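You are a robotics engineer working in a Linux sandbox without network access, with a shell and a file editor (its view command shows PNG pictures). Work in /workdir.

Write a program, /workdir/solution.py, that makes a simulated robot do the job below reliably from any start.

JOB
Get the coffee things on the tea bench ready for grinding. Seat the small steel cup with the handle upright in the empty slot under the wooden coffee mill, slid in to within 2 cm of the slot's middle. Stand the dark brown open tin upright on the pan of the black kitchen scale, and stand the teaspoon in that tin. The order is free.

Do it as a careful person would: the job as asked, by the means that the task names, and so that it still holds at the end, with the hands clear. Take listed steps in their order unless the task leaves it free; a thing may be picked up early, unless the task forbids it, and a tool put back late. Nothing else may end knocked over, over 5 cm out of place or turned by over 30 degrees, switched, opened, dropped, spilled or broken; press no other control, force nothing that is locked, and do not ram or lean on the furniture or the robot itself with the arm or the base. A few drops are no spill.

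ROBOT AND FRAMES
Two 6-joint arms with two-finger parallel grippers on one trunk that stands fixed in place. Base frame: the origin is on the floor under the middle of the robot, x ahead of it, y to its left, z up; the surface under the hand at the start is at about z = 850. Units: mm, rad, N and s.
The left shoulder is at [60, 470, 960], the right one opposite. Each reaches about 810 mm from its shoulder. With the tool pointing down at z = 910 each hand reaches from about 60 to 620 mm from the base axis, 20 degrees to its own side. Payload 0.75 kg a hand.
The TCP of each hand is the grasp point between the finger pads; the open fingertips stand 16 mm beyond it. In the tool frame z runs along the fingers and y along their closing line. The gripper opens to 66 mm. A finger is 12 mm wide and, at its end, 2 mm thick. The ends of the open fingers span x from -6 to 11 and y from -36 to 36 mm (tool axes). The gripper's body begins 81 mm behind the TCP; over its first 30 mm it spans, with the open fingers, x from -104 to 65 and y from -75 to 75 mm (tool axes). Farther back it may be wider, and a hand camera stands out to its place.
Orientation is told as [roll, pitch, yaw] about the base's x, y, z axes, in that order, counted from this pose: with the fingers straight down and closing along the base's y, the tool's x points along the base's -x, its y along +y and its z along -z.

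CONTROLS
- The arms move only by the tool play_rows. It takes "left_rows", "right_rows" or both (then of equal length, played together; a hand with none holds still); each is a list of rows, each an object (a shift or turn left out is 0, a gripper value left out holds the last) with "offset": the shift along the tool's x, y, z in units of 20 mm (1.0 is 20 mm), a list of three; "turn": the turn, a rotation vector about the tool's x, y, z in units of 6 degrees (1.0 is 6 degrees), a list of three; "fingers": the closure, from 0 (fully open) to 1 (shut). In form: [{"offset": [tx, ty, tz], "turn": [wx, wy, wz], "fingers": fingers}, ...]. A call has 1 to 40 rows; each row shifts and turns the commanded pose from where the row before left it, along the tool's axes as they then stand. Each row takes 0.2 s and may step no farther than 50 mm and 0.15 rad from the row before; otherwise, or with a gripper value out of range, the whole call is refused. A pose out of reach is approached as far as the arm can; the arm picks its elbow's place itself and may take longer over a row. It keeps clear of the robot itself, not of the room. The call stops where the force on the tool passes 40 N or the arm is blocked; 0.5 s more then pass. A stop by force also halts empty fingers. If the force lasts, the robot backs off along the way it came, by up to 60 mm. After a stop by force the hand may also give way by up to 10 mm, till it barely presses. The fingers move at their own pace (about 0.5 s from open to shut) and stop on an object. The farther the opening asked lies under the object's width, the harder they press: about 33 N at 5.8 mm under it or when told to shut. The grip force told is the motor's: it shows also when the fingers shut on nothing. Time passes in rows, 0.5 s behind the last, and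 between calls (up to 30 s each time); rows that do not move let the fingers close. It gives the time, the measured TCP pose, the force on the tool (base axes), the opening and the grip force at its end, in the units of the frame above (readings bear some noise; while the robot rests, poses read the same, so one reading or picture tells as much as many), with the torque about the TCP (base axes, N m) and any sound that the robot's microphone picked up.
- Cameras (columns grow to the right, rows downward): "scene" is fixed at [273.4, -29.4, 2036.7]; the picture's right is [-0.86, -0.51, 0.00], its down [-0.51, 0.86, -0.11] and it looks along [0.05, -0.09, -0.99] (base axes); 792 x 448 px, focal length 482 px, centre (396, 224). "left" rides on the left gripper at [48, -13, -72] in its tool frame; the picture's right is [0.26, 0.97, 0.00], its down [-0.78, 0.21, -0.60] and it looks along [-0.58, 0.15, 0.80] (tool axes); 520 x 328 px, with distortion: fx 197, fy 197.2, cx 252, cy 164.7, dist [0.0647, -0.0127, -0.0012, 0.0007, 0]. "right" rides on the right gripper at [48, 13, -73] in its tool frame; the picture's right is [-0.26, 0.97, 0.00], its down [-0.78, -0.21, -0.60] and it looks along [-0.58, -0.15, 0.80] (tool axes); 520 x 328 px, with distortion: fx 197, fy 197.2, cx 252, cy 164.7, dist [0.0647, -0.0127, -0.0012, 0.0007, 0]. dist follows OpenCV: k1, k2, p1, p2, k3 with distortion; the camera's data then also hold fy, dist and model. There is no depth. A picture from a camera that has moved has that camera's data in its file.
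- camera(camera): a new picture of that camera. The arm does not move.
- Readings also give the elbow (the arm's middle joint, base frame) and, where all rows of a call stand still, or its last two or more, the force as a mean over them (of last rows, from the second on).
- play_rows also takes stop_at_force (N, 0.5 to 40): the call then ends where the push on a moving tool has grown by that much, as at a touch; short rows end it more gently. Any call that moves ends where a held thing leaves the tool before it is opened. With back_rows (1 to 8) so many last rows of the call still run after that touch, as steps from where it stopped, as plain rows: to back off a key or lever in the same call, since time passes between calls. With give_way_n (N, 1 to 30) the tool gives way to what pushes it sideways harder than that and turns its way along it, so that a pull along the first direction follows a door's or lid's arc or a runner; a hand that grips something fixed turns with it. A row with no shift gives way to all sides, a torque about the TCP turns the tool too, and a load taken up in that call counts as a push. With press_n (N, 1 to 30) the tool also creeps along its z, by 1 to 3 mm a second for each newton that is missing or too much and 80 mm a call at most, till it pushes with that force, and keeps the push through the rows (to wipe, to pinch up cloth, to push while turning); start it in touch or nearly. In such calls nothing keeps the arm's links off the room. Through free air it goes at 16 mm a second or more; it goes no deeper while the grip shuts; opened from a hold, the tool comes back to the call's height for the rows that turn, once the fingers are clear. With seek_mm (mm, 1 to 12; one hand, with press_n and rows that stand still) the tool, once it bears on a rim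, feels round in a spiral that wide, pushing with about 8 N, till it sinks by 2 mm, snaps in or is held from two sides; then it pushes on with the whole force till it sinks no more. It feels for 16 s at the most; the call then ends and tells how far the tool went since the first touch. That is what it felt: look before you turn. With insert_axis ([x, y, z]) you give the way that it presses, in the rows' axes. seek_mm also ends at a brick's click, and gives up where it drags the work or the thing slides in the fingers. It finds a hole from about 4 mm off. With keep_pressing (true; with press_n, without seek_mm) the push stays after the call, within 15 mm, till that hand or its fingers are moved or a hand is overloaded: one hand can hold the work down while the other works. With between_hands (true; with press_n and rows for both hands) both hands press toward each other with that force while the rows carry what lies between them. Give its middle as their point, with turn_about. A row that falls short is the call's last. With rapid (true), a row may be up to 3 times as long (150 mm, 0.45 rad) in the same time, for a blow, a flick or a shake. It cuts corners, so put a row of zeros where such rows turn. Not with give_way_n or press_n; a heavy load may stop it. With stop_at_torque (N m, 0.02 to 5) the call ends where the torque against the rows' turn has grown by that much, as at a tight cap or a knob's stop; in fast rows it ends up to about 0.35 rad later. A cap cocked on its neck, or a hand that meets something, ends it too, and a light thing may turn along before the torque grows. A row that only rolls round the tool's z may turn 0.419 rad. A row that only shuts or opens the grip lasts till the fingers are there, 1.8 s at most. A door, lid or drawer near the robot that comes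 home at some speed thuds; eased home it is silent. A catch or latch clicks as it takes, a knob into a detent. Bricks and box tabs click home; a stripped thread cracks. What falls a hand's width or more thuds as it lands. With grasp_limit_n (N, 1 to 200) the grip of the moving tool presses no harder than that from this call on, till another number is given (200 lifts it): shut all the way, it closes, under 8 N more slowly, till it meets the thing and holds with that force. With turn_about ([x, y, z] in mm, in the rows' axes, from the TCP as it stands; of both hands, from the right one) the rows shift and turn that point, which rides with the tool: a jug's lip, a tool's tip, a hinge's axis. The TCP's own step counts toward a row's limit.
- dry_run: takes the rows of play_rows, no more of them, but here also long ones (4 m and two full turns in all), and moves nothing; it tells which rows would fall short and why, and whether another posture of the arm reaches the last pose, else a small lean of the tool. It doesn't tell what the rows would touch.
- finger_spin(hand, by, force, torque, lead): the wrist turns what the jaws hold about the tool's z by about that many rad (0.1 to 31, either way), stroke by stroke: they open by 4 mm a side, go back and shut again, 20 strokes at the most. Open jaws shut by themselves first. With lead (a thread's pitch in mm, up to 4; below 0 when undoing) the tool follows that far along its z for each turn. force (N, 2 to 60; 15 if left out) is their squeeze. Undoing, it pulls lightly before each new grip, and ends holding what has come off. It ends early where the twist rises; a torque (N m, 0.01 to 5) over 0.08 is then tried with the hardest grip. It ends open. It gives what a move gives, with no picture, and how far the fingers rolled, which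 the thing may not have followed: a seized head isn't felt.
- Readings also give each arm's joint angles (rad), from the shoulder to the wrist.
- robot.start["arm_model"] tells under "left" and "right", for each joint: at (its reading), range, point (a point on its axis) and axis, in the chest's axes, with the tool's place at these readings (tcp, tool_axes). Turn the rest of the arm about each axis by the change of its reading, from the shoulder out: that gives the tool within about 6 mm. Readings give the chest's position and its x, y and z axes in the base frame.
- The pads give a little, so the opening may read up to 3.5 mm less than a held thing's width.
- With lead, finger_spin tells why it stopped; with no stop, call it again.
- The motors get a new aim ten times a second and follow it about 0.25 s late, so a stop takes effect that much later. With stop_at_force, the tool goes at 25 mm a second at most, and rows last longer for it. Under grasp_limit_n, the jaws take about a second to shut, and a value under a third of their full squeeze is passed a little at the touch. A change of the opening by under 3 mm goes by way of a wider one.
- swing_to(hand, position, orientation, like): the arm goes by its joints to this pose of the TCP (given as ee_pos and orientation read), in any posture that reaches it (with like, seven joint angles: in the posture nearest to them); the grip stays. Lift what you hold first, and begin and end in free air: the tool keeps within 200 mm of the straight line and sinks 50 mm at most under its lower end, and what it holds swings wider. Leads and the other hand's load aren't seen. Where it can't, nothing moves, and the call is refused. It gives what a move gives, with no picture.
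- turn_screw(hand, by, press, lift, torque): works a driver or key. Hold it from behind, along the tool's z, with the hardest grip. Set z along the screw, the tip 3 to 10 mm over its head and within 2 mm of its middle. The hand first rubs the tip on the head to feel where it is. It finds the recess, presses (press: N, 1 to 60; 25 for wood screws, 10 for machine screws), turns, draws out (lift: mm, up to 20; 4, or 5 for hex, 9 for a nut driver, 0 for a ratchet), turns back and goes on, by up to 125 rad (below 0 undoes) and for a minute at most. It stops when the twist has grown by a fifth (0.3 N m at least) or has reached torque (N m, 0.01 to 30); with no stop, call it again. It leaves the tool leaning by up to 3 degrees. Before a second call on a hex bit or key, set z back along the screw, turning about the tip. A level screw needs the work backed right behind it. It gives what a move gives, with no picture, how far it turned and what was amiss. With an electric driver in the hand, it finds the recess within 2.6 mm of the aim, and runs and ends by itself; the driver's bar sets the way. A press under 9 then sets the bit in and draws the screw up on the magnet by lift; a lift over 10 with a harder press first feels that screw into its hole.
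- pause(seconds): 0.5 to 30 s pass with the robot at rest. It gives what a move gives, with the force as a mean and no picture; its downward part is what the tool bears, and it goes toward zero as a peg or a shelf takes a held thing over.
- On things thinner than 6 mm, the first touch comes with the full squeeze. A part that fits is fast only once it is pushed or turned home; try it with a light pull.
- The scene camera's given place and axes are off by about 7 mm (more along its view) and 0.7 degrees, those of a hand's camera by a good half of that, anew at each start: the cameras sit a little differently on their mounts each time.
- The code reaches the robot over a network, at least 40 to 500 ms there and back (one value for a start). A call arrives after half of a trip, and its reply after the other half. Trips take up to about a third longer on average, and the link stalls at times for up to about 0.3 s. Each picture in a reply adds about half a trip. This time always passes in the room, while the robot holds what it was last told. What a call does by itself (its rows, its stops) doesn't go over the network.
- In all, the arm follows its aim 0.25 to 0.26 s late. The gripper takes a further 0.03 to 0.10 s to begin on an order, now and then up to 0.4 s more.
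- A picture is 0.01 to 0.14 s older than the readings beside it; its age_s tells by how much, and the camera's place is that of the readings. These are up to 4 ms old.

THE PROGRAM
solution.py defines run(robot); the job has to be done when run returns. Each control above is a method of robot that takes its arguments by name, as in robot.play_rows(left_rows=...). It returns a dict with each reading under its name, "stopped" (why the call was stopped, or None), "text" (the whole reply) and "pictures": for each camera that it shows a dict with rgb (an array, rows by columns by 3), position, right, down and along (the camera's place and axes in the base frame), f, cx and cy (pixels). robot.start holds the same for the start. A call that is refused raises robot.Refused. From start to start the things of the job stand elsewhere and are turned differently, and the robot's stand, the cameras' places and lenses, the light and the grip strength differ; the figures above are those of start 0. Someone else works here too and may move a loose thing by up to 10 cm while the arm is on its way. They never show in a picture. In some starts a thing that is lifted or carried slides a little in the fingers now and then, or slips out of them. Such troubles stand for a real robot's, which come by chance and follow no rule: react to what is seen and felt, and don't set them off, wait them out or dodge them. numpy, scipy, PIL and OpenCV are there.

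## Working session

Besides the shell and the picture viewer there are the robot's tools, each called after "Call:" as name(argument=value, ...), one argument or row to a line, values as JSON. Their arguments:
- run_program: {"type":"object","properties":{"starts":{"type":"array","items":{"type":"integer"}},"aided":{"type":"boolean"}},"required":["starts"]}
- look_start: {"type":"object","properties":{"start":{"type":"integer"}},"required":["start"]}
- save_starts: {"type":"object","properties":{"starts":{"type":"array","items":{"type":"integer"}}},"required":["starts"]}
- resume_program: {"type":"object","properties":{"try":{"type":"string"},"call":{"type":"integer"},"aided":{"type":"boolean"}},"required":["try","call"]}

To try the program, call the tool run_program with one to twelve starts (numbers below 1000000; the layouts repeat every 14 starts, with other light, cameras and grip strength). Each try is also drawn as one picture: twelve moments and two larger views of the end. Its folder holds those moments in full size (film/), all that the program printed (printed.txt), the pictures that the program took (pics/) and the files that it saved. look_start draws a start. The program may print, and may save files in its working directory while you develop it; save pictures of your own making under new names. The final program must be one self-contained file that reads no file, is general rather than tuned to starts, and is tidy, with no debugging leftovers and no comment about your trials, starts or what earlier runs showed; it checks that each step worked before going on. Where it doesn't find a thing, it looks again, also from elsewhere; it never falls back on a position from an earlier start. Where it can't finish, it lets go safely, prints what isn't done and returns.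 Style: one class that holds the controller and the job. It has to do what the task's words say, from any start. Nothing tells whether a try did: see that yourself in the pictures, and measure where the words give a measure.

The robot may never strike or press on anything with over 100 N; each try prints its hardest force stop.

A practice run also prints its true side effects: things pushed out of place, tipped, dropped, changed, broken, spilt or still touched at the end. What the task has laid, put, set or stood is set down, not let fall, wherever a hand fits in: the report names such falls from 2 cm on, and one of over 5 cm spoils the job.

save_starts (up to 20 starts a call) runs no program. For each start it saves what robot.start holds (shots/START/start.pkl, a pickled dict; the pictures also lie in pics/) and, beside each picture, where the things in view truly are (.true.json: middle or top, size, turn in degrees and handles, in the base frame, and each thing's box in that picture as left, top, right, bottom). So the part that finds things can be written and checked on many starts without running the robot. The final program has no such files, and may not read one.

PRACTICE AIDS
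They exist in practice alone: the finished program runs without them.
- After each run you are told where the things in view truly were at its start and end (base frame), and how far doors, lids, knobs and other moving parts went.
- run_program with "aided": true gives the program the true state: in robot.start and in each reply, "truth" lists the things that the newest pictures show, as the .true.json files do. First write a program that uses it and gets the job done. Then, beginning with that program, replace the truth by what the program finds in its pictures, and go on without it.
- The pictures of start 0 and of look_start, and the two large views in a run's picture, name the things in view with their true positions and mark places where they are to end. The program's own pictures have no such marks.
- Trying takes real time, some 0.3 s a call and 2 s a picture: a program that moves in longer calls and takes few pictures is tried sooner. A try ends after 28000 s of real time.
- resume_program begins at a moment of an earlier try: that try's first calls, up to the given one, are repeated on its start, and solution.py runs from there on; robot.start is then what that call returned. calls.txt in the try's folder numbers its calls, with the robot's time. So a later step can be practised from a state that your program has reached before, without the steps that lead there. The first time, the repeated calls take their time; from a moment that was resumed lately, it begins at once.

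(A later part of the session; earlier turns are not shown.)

View /tmp/a.png

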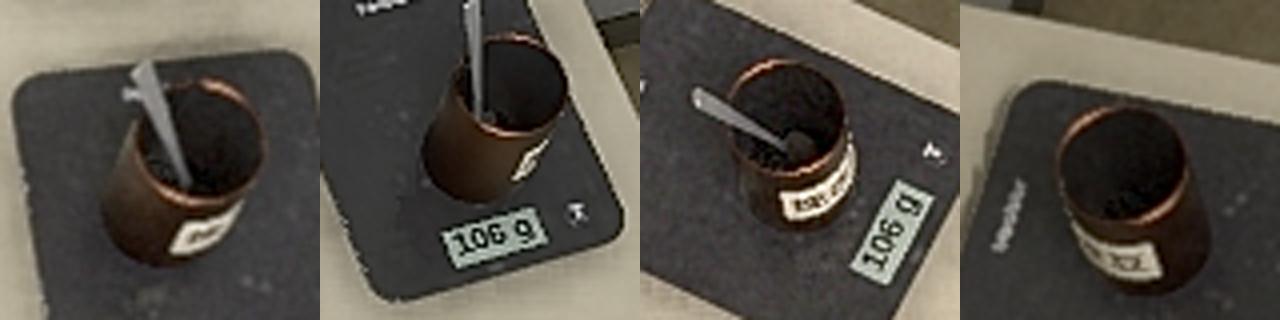

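```bash
cd /workdir; cat dev/p1_head.py; cat dev/p2_core.py
```

```text
"""Get the coffee things ready: the tin onto the scale, the cup into the mill, the spoon into the tin.

The things are first found by colour and shape in the scene picture. Their outlines, and those
of the fingers, are then fitted to the edges in each picture of the right hand's camera. One
Kalman filter holds the poses of the things together with the errors of the joints and of both
cameras, so that every move is planned for where the hand truly is. Units: mm and rad.
"""
from types import SimpleNamespace

import cv2
import numpy as np
from scipy.spatial import ConvexHull

BENCH = 850.0
UP = np.array([0.0, 0.0, 1.0])
FULL_OPENING = 66.0
REACH = 800.0
TRAVEL_HEIGHT = BENCH + 240
DEG = np.pi / 180

# Shapes. A thing's origin is the middle of its foot. The mill's slot, the cup's handle,
# the scale's display and the spoon's handle all lie toward the thing's own -x.
TIN_RADIUS, TIN_HEIGHT, TIN_FLOOR = 33.5, 85.0, 7.0
CUP_RADIUS, CUP_HEIGHT = 39.2, 55.0
CUP_HANDLE = np.array([-48.0, 0.0, 40.0])
MILL_HALF = 75.0
SLOT_MIDDLE = np.array([-5.0, 0.0, 12.0])
SCALE_HALF = np.array([110.0, 85.0])
PAN_MIDDLE = np.array([18.0, 0.0, 18.0])
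SPOON_TIP = np.array([65.0, 0.0, 5.0])
PINCH = np.array([3.0, 0.0, 8.0])
FINGERTIP_CORNERS = np.array([[8.8, 0.0, 16.0], [-1.0, 0.0, 16.0]])

# What an edge looks like toward its marked side: lighter, lighter or bluer, or any change.
LIGHTER, PALER, ANY = 0, 1, 2


def unit(v):
    return v / np.maximum(np.linalg.norm(v, axis=-1, keepdims=True), 1e-9)


def rotation(vector):
    return cv2.Rodrigues(np.asarray(vector, float))[0]


def rotation_vector(matrix):
    return cv2.Rodrigues(np.ascontiguousarray(matrix, float))[0].ravel()


def frame(position, axes=np.eye(3)):
    pose = np.eye(4)
    pose[:3, :3], pose[:3, 3] = axes, position
    return pose


def nudged(pose, shift, turn=(0.0, 0.0, 0.0)):
    """The pose shifted, and turned about its own origin, in its parent's axes."""
    return frame(pose[:3, 3] + shift, rotation(turn) @ pose[:3, :3])


def difference(start, end):
    return np.r_[end[:3, 3] - start[:3, 3], rotation_vector(end[:3, :3] @ start[:3, :3].T)]


def carried(pose, points):
    return np.asarray(points, float) @ pose[:3, :3].T + pose[:3, 3]


def level(heading):
    return np.array([np.cos(heading), np.sin(heading), 0.0])


def heading_of(vector):
    return np.arctan2(vector[1], vector[0])


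def tilt_of(pose):
    return np.arccos(np.clip(pose[2, 2], -1, 1))


def standing(position, heading):
    return frame(position, rotation(UP * heading))


def hand_pose(position, heading, lean, point=(0.0, 0.0, 0.0)):
    """Tool pose with `point` at `position`, the fingers leaning from straight down toward `heading`."""
    axes = rotation(UP * heading) @ rotation([0, -lean, 0]) @ np.diag([-1.0, 1.0, -1.0])
    return frame(position - axes @ point, axes)


def edges(points, along, toward, kind):
    """Edge samples as rows: point, direction of the edge, direction of its marked side, kind."""
    ones = np.ones((len(points), 1))
    return np.hstack([points, ones * along, ones * toward, ones * kind])


def segment(start, end, toward, kind, count):
    start, end = np.array(start, float), np.array(end, float)
    points = start + (np.arange(count)[:, None] + 0.5) / count * (end - start)
    return edges(points, unit(end - start), np.array(toward, float), kind)


def ring(radius, height, kind, count):
    outward = np.array([level(a) for a in np.arange(count) * 2 * np.pi / count])
    return edges(outward * radius + UP * height, np.cross(UP, outward), outward, kind)


def facing(rows, eye):
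    return (rows[:, 6:9] * (eye - rows[:, :3])).sum(1) > 0


def flanks(foot_radius, top_radius, height, eye, kind, count):
    """The two straight outlines of an upright tapered drum."""
    radius = foot_radius + (top_radius - foot_radius) * eye[2] / height
    distance = np.hypot(eye[0], eye[1])
    if distance < 1.15 * abs(radius):
        return []
    sides = [level(heading_of(eye) + s * np.arccos(radius / distance)) for s in (-1, 1)]
    return [segment(s * foot_radius, s * top_radius + UP * height, s, kind, count) for s in sides]


def slab_outline(low, high, rounding, eye, kind, counts, trim=0.0):
    """The outline of a box with rounded edges."""
    low, high = np.array(low, float) + rounding, np.array(high, float) - rounding
    rows = []
    for k in np.flatnonzero(counts):
        i, j = (k + 1) % 3, (k + 2) % 3
        for si, sj in ((-1, -1), (-1, 1), (1, -1), (1, 1)):
            a = low.copy()
            a[i], a[j] = (high if si > 0 else low)[i], (high if sj > 0 else low)[j]
            if (si * (eye[i] - a[i]) > rounding) == (sj * (eye[j] - a[j]) > rounding):
                continue
            b = a.copy()
            a[k], b[k] = low[k] + trim, high[k] - trim
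            out = unit(np.cross(b - a, a - eye))
            out *= np.sign(out[i] * si + out[j] * sj)
            rows.append(segment(a + rounding * out, b + rounding * out, out, kind, counts[k]))
    return rows


def outline(name, eye, opening):
    """Edge samples of a thing, as seen from `eye` in the thing's own frame."""
    if name == 'fingers':
        rows, gap = [], opening / 2
        for s in (-1, 1):
            rows += [segment([8.8, s * (gap + 2.2), 16], [16.9, s * (gap + 19.5), -24], [1, 0, 1], LIGHTER, 14),
                     segment([7.8, s * gap, 16], [0, s * gap, 16], [0, -s, 0], LIGHTER, 6),
                     segment([-1, s * gap, 16], [-22.5, s * (gap + 5.9), -44], [0, -s, 0], LIGHTER, 14)]
    elif name == 'mill':
        rows = slab_outline([-75, -75, 0], [75, 75, 12], 3.5, eye, LIGHTER, (12, 16, 2))
        rows += slab_outline([-66, -66, 91.3], [66, 66, 102.4], 1, eye, ANY, (8, 12, 1))
        hopper = ring(51.6, 155, ANY, 24)
        rows.append(hopper[facing(hopper, eye) | (eye[2] > 175)])
        for s in (-1, 1):
            rows.append(segment([-58, s * 62, 14], [-58, s * 62, 86], [0, s, 0], ANY, 8))
            if eye[0] < -80 and s * eye[1] < 50:
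                rows.append(segment([-58, s * 50.5, 14], [-58, s * 50.5, 86], [0, s, 0], LIGHTER, 10))
    elif name == 'scale':
        rows = slab_outline([*-SCALE_HALF, 3], [*SCALE_HALF, 18], 2, eye, LIGHTER, (16, 14, 0), trim=15)
    elif name == 'tin':
        foot, rim = ring(TIN_RADIUS, 0.5, PALER, 40), ring(TIN_RADIUS, TIN_HEIGHT, LIGHTER, 48)
        lip = ring(TIN_RADIUS - 0.9, TIN_HEIGHT, LIGHTER, 48)
        rows = [foot[facing(foot, eye)], rim[~facing(rim, eye)], lip[facing(lip, eye)]]
        rows += flanks(TIN_RADIUS, TIN_RADIUS, TIN_HEIGHT, eye, PALER, 10)
    elif name == 'cup':
        foot, rim = ring(35.6, 0.5, ANY, 40), ring(CUP_RADIUS, CUP_HEIGHT, ANY, 32)
        rows = [foot[facing(foot, eye)]] + slab_outline([-60, -10, 37], [-39, 10, 43], 1.2, eye, ANY, (4, 6, 2))
        rows += flanks(35.6, CUP_RADIUS, CUP_HEIGHT, eye, ANY, 8)
        from_above = eye[2] - CUP_HEIGHT > 0.15 * np.hypot(eye[0], eye[1])
        rows.append(ring(37.7, CUP_HEIGHT, LIGHTER, 48) if from_above else rim[facing(rim, eye)])
    else:
        bowl = ring(1.0, 0.0, PALER, 24)
        bowl = bowl[bowl[:, 0] > -0.95]
        rows = [edges(bowl[:, :3] * [20, 12.3, 1] + [45, 0, 6], bowl[:, 3:6] * [20, 12.3, 1], -bowl[:, 6:9], PALER),
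                segment([-64, -4, 2], [-64, 4, 2], [1, 0, 0], PALER, 4)]
        rows += [segment([-62, s * 5, 2], [18, s * 2.2, 5], [0, -s, 0], PALER, 18) for s in (-1, 1)]
    return np.vstack(rows)


def block(low, high):
    return ConvexHull([[x, y, z] for x in (low[0], high[0]) for y in (low[1], high[1])
                       for z in (low[2], high[2])]).equations


def drum(foot_radius, top_radius, foot, top):
    return ConvexHull(np.vstack([ring(foot_radius, foot, 0, 16), ring(top_radius, top, 0, 16)])[:, :3]).equations


def blocked(solid, eye, points):
    """Which of the points a convex solid hides from the eye."""
    speed = (points - eye) @ solid[:, :3].T
    crossing = -(solid[:, :3] @ eye + solid[:, 3]) / np.where(abs(speed) < 1e-9, 1e-9, speed)
    return np.where(speed < 0, crossing, 0).max(1).clip(0) < np.where(speed < 0, 1, crossing).min(1).clip(None, 1)


def sampled(image, pixels):
    pixels = pixels.clip(-9, 9999).astype(np.float32)
    return cv2.remap(image, pixels[..., 0], pixels[..., 1], cv2.INTER_LINEAR)


def ramp(values, zero, one):
    return np.clip((values - zero) / (one - zero), 0, 1)


# Convex parts, a little smaller than the things, that hide what lies behind them.
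SOLIDS = {
    'mill': [block([-72, -72, 1], [72, 72, 10.5]), block([-56, -60, 12], [56, -52, 91]),
             block([-56, 52, 12], [56, 60, 91]), block([50, -60, 12], [56, 60, 91]),
             block([-64, -64, 93], [64, 64, 101]), drum(18, 49, 102, 153), block([-9, -88, 178], [9, -68, 212])],
    'scale': [block([-105, -80, 4], [105, 80, 16])],
    'tin': [drum(31.5, 31.5, 2, 83.5)],
    'cup': [drum(34, 37, 2, 53.5), block([-58, -8, 39], [-38, 8, 41])],
    'spoon': [],
}

# The left finger as convex parts in the tool frame, y counted from its pad.
FINGER_PARTS = [
    np.array([[9, 0, 16], [9, 2.5, 16], [-1.2, 0, 16], [-1.2, 2.5, 16], [20, 26, -38], [20, 0, -38],
              [-25, 6, -50], [-25, 26, -50]]),
    np.array([[x, y, z] for x, z in ((29, -46), (36, -60), (-22, -46), (-22, -66)) for y in (5, 40)]),
]

# Outer points of the hand in the tool frame: rail, block, camera and wrist.
HAND_POINTS = np.array(
    [[x, y, z] for x in (-20, 20) for y in (-75, -40, 40, 75) for z in (-81, -111)]
    + [[x, y, z] for x in (-104, -65) for y in (-22, 22) for z in (-81, -120)]
    + [[65, y, z] for y in (-10, 35) for z in (-70, -111)]
    + [[x, y, z] for x in (-35, 35) for y in (-35, 35) for z in (-150, -200, -250)]
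    + [[0, y, -40] for y in (-45, 45)], float)

# How the things look from above: the height of that look, the headings to try, and regions
# (u along the thing, v across, r from its middle) with the colour that each of them has.
LOOKS = {
    'scale': (18, np.arange(-42, 43, 6), [
        ('dark', lambda u, v, r: (abs(u - 18) < 85) & (abs(v) < 78)),
        ('dark', lambda u, v, r: abs(np.maximum(abs(u) - 110, abs(v) - 85) + 7) < 4),
        ('light', lambda u, v, r: abs(np.maximum(abs(u) - 110, abs(v) - 85) - 12) < 6),
        ('light', lambda u, v, r: (abs(u + 86) < 11) & (abs(v) < 28))]),
    'mill': (102, np.arange(-42, 43, 6), [
        ('brown', lambda u, v, r: (np.maximum(abs(u), abs(v)) < 62) & (r > 64)),
        ('dark', lambda u, v, r: r < 35),
        ('not brown', lambda u, v, r: abs(np.maximum(abs(u), abs(v)) - 82) < 8)]),
    'tin': (TIN_HEIGHT, [0], [
        ('black', lambda u, v, r: r < 26),
        ('not black', lambda u, v, r: abs(r - 41) < 4),
        ('light', lambda u, v, r: abs(r - 46) < 6),
        ('not green', lambda u, v, r: abs(r - 34) < 6)]),
    'cup': (CUP_HEIGHT, np.arange(-180, 180, 10), [
        ('grey', lambda u, v, r: r < 22),
        ('grey', lambda u, v, r: abs(r - 29) < 6),
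        ('not grey', lambda u, v, r: (abs(r - 47) < 4) & ((u > 0) | (abs(v) > 14))),
        ('steel', lambda u, v, r: (abs(u + 50) < 7) & (abs(v) < 7)),
        ('not steel', lambda u, v, r: (abs(u + 54) < 10) & (abs(abs(v) - 19) < 4))]),
    'spoon': (4, np.arange(-180, 180, 5), [
        ('bluer', lambda u, v, r: np.hypot((u - 45) / 17, v / 10) < 1),
        ('bench', lambda u, v, r: (abs(np.hypot((u - 45) / 28, v / 20) - 1) < 0.15) & (u > 24)),
        ('bluer', lambda u, v, r: (abs(u + 40) < 22) & (abs(v) < 3)),
        ('bluer', lambda u, v, r: (abs(u) < 20) & (abs(v) < 2)),
        ('bench', lambda u, v, r: (abs(u + 22) < 42) & (abs(v - 12) < 3)),
        ('bench', lambda u, v, r: (abs(u + 22) < 42) & (abs(v + 12) < 3))]),
}

# How well an outline has to fit in a hand picture.
FIT = {'mill': 0.6, 'scale': 0.6, 'tin': 0.55, 'cup': 0.55, 'spoon': 0.45}

# The opening that the fingers read when they hold a thing.
GRIPPED = {'tin': (1.2, 12), 'cup': (14, 25), 'spoon': (2, 13)}

# The filter's state: six numbers for each of these.
SLOTS = {name: slice(6 * i, 6 * i + 6) for i, name in enumerate(
    ('joints', 'mount', 'scene', 'mill', 'scale', 'tin', 'cup', 'spoon'))}

class CoffeeJob:
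    """The right arm's controller, its sight and the job. A step that goes wrong raises RuntimeError."""

    ARM_JOINTS = [0, 1, 3, 4, 5, 6]

    def __init__(self, robot):
        self.robot = robot
        start = robot.start
        model = start['arm_model']['right']
        chest = frame(start['chest position'], np.array(start['chest axes']).T)
        self.rest_joints, self.limits = (np.array(model[k])[self.ARM_JOINTS] for k in ('at', 'range'))
        self.pivots = carried(chest, model['point'])[self.ARM_JOINTS]
        self.axes = unit(np.array(model['axis'])[self.ARM_JOINTS]) @ chest[:3, :3].T
        self.rest_tool = chest @ frame(model['tcp'], rotation(rotation_vector(np.array(model['tool_axes']).T)))
        self.shoulder = self.pivots[1]
        self.read(start)
        self.mount = np.linalg.inv(self.forward(self.joints)) @ self.stated_camera(start['pictures']['right'])

        self.things = {}
        self.held = None
        self.trail = []
        self.way_out = UP * 70
        self.state = np.zeros(6 * len(SLOTS))
        self.spread = np.zeros((len(self.state),) * 2)
        self.loosen('joints', np.array([1.2, 1.0, 1.0, 3.0, 2.5, 3.5]) * DEG)
        self.loosen('mount', [4, 4, 4.5, 0.3 * DEG, 0.3 * DEG, 0.3 * DEG])
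        self.loosen('scene', [8, 8, 14, 0.7 * DEG, 0.7 * DEG, 0.7 * DEG])
        self.seen_from = self.joints
        self.random = np.random.default_rng(0)

    # ---- the arm

    def read(self, reply):
        self.joints = np.array(reply['right_joint angles'])[self.ARM_JOINTS]
        self.opening = reply['right_gripper_width']
        self.force = np.array(reply['right_wrist_force'])

    def forward(self, joints, jacobian=False):
        links, lines = np.eye(4), []
        for pivot, axis, angle in zip(self.pivots, self.axes, joints - self.rest_joints):
            lines.append((carried(links, pivot), links[:3, :3] @ axis))
            turn = rotation(axis * angle)
            links = links @ frame(pivot - turn @ pivot, turn)
        tool = links @ self.rest_tool
        if not jacobian:
            return tool
        pivots, axes = np.array(lines).transpose(1, 0, 2)
        return tool, np.vstack([np.cross(axes, tool[:3, 3] - pivots).T, axes.T])

    def inverse(self, pose, joints):
        """Joint angles for the pose, starting from the given ones, and the miss in mm."""
        weights = np.array([1, 1, 1, 200, 200, 200])
        for _ in range(60):
            tool, jacobian = self.forward(joints, jacobian=True)
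            miss, jacobian = weights * difference(tool, pose), weights[:, None] * jacobian
            if np.linalg.norm(miss) < 0.02:
                break
            step = np.linalg.solve(jacobian.T @ jacobian + 30 * np.eye(6), jacobian.T @ miss)
            joints = np.clip(joints + step * min(1, 0.4 / abs(step).max()), *self.limits.T)
< truncated lines 333-446 >
...   self.loosen(name, deviations)

    def suppose_standing(self, name, pose, off, turned=4 * DEG):
        self.suppose(name, pose, [off, off, 0.4, 0.003, 0.003, turned])

    def relative(self, name, state=None):
        change = (self.state if state is None else state)[SLOTS[name]]
        return nudged(self.things[name], change[:3], change[3:])

    def pose(self, name):
        return self.tool() @ self.relative(name) if name == self.held else self.relative(name)

    def place(self, name):
        return self.pose(name)[:3, 3]

    def in_camera(self, view, name, state):
        """A thing's pose in the frame of the view's camera, or the base's for the name None."""
        tool = self.forward(view.joints + state[SLOTS['joints']])
        error = state[SLOTS['mount' if view.on_hand else 'scene']]
        camera = nudged(self.mount if view.on_hand else view.stated, error[:3], error[3:])
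        from_base = np.linalg.inv(tool @ camera if view.on_hand else camera)
        if name is None:
            return from_base
        if name == 'fingers':
            return from_base @ tool
        return from_base @ (tool if name == self.held else np.eye(4)) @ self.relative(name, state)

    # ---- sight

    @staticmethod
    def stated_camera(picture):
        axes = np.array([picture['right'], picture['down'], picture['along']]).T
        return frame(picture['position'], rotation(rotation_vector(axes)))

    def take(self, camera, picture=None):
        """A picture freed of distortion, with its gradients of lightness and of blueness."""
        picture = picture or self.robot.camera(camera=camera)['pictures'][camera]
        view = SimpleNamespace(on_hand=camera == 'right', stated=self.stated_camera(picture), opening=self.opening,
                               focal=np.array([picture['f'], picture.get('fy', picture['f'])]),
                               centre=np.array([picture['cx'], picture['cy']]), rgb=np.float32(picture['rgb']))
        view.inside = np.ones(view.rgb.shape[:2], np.uint8)
        if 'dist' in picture:
            matrix = np.vstack([np.c_[np.diag(view.focal), view.centre], UP])
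            maps = cv2.initUndistortRectifyMap(matrix, np.array(picture['dist'], float), None, matrix,
                                               view.inside.shape[::-1], cv2.CV_32FC1)
            view.rgb = cv2.remap(view.rgb, *maps, cv2.INTER_CUBIC, borderMode=cv2.BORDER_REPLICATE).clip(0, 255)
            view.inside = cv2.remap(view.inside, *maps, cv2.INTER_NEAREST)
        view.inside = view.clear = cv2.erode(view.inside, np.ones((5, 5), np.uint8), borderValue=0)
        smooth = cv2.GaussianBlur(view.rgb, (0, 0), 0.8)
        tones = np.dstack([view.rgb.mean(2), 350 * (smooth[..., 2] - smooth[..., 0]) / (smooth.sum(2) + 90)])
        view.fine, view.coarse = (np.dstack([cv2.Sobel(cv2.GaussianBlur(tones, (0, 0), blur), -1, *order) / 8
                                             for order in ((1, 0), (0, 1))]) for blur in (0.8, 1.6))
        if view.on_hand:
            self.joints = self.inverse(view.stated @ np.linalg.inv(self.mount), self.joints)[0]
        view.joints = self.joints
        moved = min(1.0, np.linalg.norm(self.joints - self.seen_from) / 0.8)
        self.loosen('joints', (0.15 + 0.85 * moved) * np.array([0.35, 0.4, 0.5, 0.6, 0.5, 0.7]) * DEG)
        self.seen_from = self.joints
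        if view.on_hand:
            if view.opening > 60:
                self.observe(view, 'fingers', 0.5)
            self.mask_fingers(view)
        return view

    @staticmethod
    def pixels(view, points):
        return points[..., :2] / points[..., 2:].clip(3) * view.focal + view.centre

    def mask_fingers(self, view):
        tool, clear = self.in_camera(view, 'fingers', self.state), view.inside.copy()
        for part in FINGER_PARTS:
            for side in (-1, 1):
                corners = self.pixels(view, carried(tool, (part + [0, view.opening / 2, 0]) * [1, side, 1]))
                cv2.fillConvexPoly(clear, cv2.convexHull(np.int32(corners.round())), 0)
        view.clear = cv2.erode(clear, np.ones((7, 7), np.uint8))

    def hidden(self, view, points, names, state):
        """Which of the points, given in the camera's frame, lie behind one of the named things."""
        behind = np.zeros(len(points), bool)
        for name in names:
            back = np.linalg.inv(self.in_camera(view, name, state))
            for solid in SOLIDS[name]:
                behind |= blocked(solid, back[:3, 3], carried(back, points))
        return behind

    def visible_edges(self, view, name, state, margin=0):
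        """The thing's edge samples in view, or within `margin` pixels of it, and how the state moves them."""
        pose = self.in_camera(view, name, state)
        rows = outline(name, np.linalg.inv(pose)[:3, 3], view.opening)
        points = carried(pose, rows[:, :3])
        clear = cv2.dilate(view.clear, np.ones((2 * margin + 1,) * 2, np.uint8))
        shown = (points[:, 2] > 15) & (sampled(clear, self.pixels(view, points)[:, None])[:, 0] > 0)
        shown &= ~self.hidden(view, points, self.things if name != 'fingers' else (), state)
        if shown.sum() < 14:
            return None
        rows, points = rows[shown], points[shown]
        pixels = self.pixels(view, points)
        along, toward = (self.pixels(view, points + 0.1 * rows[:, k:k + 3] @ pose[:3, :3].T) - pixels for k in (3, 6))
        normals = unit(along)[:, ::-1] * [1, -1]
        normals *= np.where((normals * toward).sum(1) < 0, -1, 1)[:, None]
        motion, numbers = np.zeros((len(state), len(rows), 3)), np.arange(len(state))
        for part in {'joints', 'mount' if view.on_hand else 'scene', name} & set(SLOTS):
            for i in numbers[SLOTS[part]]:
                motion[i] = carried(self.in_camera(view, name, state + 1e-4 * (numbers == i)), rows[:, :3]) - points
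        slopes = self.pixels(view, points + motion) - pixels
        return SimpleNamespace(points=points, pixels=pixels, normals=normals, kinds=rows[:, 9:],
                               motion=1e4 * motion.transpose(1, 2, 0), slopes=1e4 * slopes.transpose(1, 2, 0),
                               noise=np.hypot(0.6, 0.4 * view.focal[0] / points[:, 2]))

    @staticmethod
    def contrast(view, gradients, seen, pixels):
        """How strongly the picture shows each edge sample's kind of edge at the given pixels."""
        values = sampled(gradients, pixels)
        across = values[..., :2] * seen.normals[:, None, :1] + values[..., 2:] * seen.normals[:, None, 1:]
        light, blue = across[..., 0], across[..., 1]
        strength = np.select([seen.kinds == LIGHTER, seen.kinds == PALER], [light, np.maximum(light, blue)],
                             np.hypot(light, 0.6 * blue))
        return strength.clip(0) * (sampled(view.clear, pixels) > 0)

    def match(self, view, seen, pixels, reach):
        """Offset along its normal to the edge near each sample, and that edge's clarity from 0 to 1."""
        offsets = np.arange(-reach - 0.5, reach + 0.6, 0.5)
        line = pixels[:, None] + offsets[:, None] * seen.normals[:, None]
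        along = seen.normals[:, None, ::-1] * [1, -1]
        strength = sum(self.contrast(view, view.fine, seen, line + k * along) for k in (-1.5, 0, 1.5)) / 3
        before, middle, after = strength[:, :-2], strength[:, 1:-1], strength[:, 2:]
        peaks = (middle >= before) & (middle > after) & (middle > 0.8) & (before > 0) & (after > 0)
        merit = peaks * np.sqrt(middle) * np.exp(-0.5 * (offsets[1:-1] / (0.8 * reach)) ** 2)
        best = np.arange(len(pixels)), merit.argmax(1)
        a, b, c = before[best], middle[best], after[best]
        found = merit[best] > 0
        return found * (offsets[1:-1][best[1]] + 0.25 * (a - c) / np.minimum(a - 2 * b + c, -1e-6)), found * b / (b + 2)

    def settle(self, view, name, start):
        """Pull the state from `start` onto the nearby edges. Gives how well they agree, the state and its spread."""
        seen, state = self.visible_edges(view, name, start), start
        if seen is None:
            return 0.0, self.state, self.spread
        rates = np.einsum('nij,ni->nj', seen.slopes, seen.normals)
        for reach in (3, 2.5, 2.5):
            offsets, clarity = self.match(view, seen, seen.pixels + seen.slopes @ (state - start), reach)
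            weights = clarity / (seen.noise ** 2 + 0.5 * offsets ** 2) * min(1, 50 / len(rates))
            information = rates.T @ (rates * weights[:, None])
            spread = np.linalg.solve(np.eye(len(state)) + self.spread @ information, self.spread)
            state = self.state + spread @ rates.T @ (weights * (offsets + rates @ (state - self.state)))
        agreement = np.minimum(1, 1.3 * clarity) * np.exp(-0.5 * offsets ** 2 / (0.6 + seen.noise ** 2))
        return agreement.sum() / (len(rates) + 3), state, (spread + spread.T) / 2

    def fit(self, view, name):
        """The best fit of a thing's outline within the present spread: its quality, state and spread."""
        seen = self.visible_edges(view, name, self.state, 15)
        if seen is None:
            return 0.0, self.state, self.spread
        values, vectors = np.linalg.eigh(self.spread)
        root = vectors * np.sqrt(values.clip(1e-14))
        _, sizes, modes = np.linalg.svd((seen.slopes @ root).reshape(-1, len(root)), full_matrices=False)
        modes, jitter = modes[:6], np.minimum(0.6, 1.5 * np.sqrt(len(seen.points)) / sizes[:6])
        motion = seen.motion @ root @ modes.T
        guesses = self.random.normal(0, 1.3, (6000, 6)) * np.linspace(0, 1, 6000)[:, None] ** 0.2
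        for width, count in ((2.5, 24), (1, 12), (1, 6), (1, 6)):
            pixels = self.pixels(view, seen.points[:, None] + (motion @ guesses.T).swapaxes(1, 2))
            strength = self.contrast(view, view.coarse, seen, pixels)
            merit = (strength / (strength + 3)).sum(0) / (sampled(view.clear, pixels).sum(0) + 0.25 * len(pixels))
            leaders = []
            for guess in guesses[np.argsort(0.002 * (guesses ** 2).sum(1) - merit)[:400]]:
                if len(leaders) < count and all(np.linalg.norm((guess - other) / jitter) > 3 for other in leaders):
                    leaders.append(guess)
            guesses = np.vstack([leaders, *(self.random.normal(g, width * jitter, (150, 6)) for g in leaders)])

        def surprise(state):
            return np.sum((modes @ np.linalg.solve(root, state - self.state)) ** 2)

        fits = [self.settle(view, name, self.state + root @ modes.T @ guess) for guess in [np.zeros(6)] + leaders]
        best = max(fits, key=lambda fit: fit[0] - 0.004 * surprise(fit[1]))
        quality, state, spread = self.settle(view, name, self.settle(view, name, best[1])[1])
        return quality - 0.005 * max(0.0, surprise(state) - 15), state, spread

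    def observe(self, view, name, least, slack=0.0):
        """Take in what the view shows of a thing that may have shifted by `slack`, if it fits well enough."""
        before = self.spread.copy()
        if name == self.held:
            self.loosen(name, np.array([0.5, 0.2, 0.5, 0.5 * DEG, DEG, 0.5 * DEG]) * slack)
        elif slack:
            self.loosen(name, np.array([1, 1, 0, 0, 0, DEG]) * slack)
        quality, state, spread = self.fit(view, name)
        self.state, self.spread = (state, spread) if quality >= least else (self.state, before)
        return quality >= least

    def colour_maps(self, view, height, xs, ys, others):
        """The picture laid onto a level plane, as degrees of the colours in LOOKS."""
        base = self.in_camera(view, None, self.state)

        def laid(z):
            grid = np.stack([*np.meshgrid(xs, ys, indexing='ij'), np.full((len(xs), len(ys)), z)], -1)
            points = carried(base, grid)
            pixels = self.pixels(view, points)
            hidden = self.hidden(view, points.reshape(-1, 3), others, self.state).reshape(grid.shape[:2])
            return sampled(view.rgb, pixels), (sampled(view.clear, pixels) > 0) & ~hidden

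        rgb, known = laid(BENCH)
        if known.sum() < 100:
            return None
        rgb = rgb[known]
        bench = np.median(rgb[rgb.sum(1) >= np.percentile(rgb.sum(1), 55)], axis=0)
        rgb, known = laid(height)
        rgb = np.float32(rgb / bench)
        light, total = rgb.mean(2), rgb.sum(2) + 0.3
        blue, red = (rgb[..., 2] - rgb[..., 0]) / total, (rgb[..., 0] - rgb[..., 1]) / total
        around = cv2.medianBlur(np.uint8((128 + 1000 * blue).clip(0, 255)), 17) / 1000 - 0.128
        maps = {'dark': ramp(light, 0.45, 0.3), 'black': ramp(light, 0.24, 0.14), 'light': ramp(light, 0.3, 0.5),
                'brown': ramp(red, 0.015, 0.045), 'green': ramp(red, -0.005, -0.03),
                'steel': ramp(blue, 0.005, 0.035) * ramp(light, 0.15, 0.3),
                'dull': ramp(blue, -0.02, 0.0) * ramp(light, 0.12, 0.22) * ramp(light, 0.85, 0.65),
                'bluer': ramp(blue - around, 0.005, 0.04) * ramp(light, 0.3, 0.45)}
        maps['grey'] = np.maximum(maps['dull'], maps['steel'] * ramp(light, 1.05, 0.9))
        maps['bench'] = (1 - maps['bluer']) * ramp(light, 0.5, 0.7)
        maps.update({'not ' + colour: 1 - values for colour, values in list(maps.items())})
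        return {colour: np.float32(np.where(known, values, 0.3)) for colour, values in maps.items()}

    def candidates(self, view, name, support=BENCH, middle=(480, -170), half=(330, 430)):
        """The places that look most like the thing standing on a support, best first, with their likeness."""
        height, headings, regions = LOOKS[name]
        cell = 2.0 if name == 'spoon' else 2.5
        xs, ys = (np.arange(m - h, m + h, cell) for m, h in zip(middle, half))
        maps = self.colour_maps(view, support + height, xs, ys, [n for n in self.things if n != name and support == BENCH])
        if maps is None:
            return []
        span = np.arange(-(size := 70 if name == 'scale' else 46), size + 1) * cell
        x, y = np.meshgrid(span, span, indexing='ij')
        scores = []
        for heading in np.radians(headings):
            u, v = x * np.cos(heading) + y * np.sin(heading), y * np.cos(heading) - x * np.sin(heading)
            score = 1.0
            for colour, region in regions:
                kernel = np.float32(region(u, v, np.hypot(x, y)))
                score = score * cv2.filter2D(maps[colour], -1, kernel / kernel.sum(), borderType=cv2.BORDER_CONSTANT)
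            scores.append(score)
        best, turns, found = np.max(scores, 0), np.argmax(scores, 0), []
        best[np.hypot(*np.meshgrid(xs - self.shoulder[0], ys - self.shoulder[1], indexing='ij')) > REACH] = 0
        for _ in range(4):
            i, j = np.unravel_index(best.argmax(), best.shape)
            found.append((float(best[i, j]), standing([xs[i], ys[j], support], headings[turns[i, j]] * DEG)))
            best[np.hypot(*np.meshgrid(xs - xs[i], ys - ys[j], indexing='ij')) < 40] = 0
        return found
```

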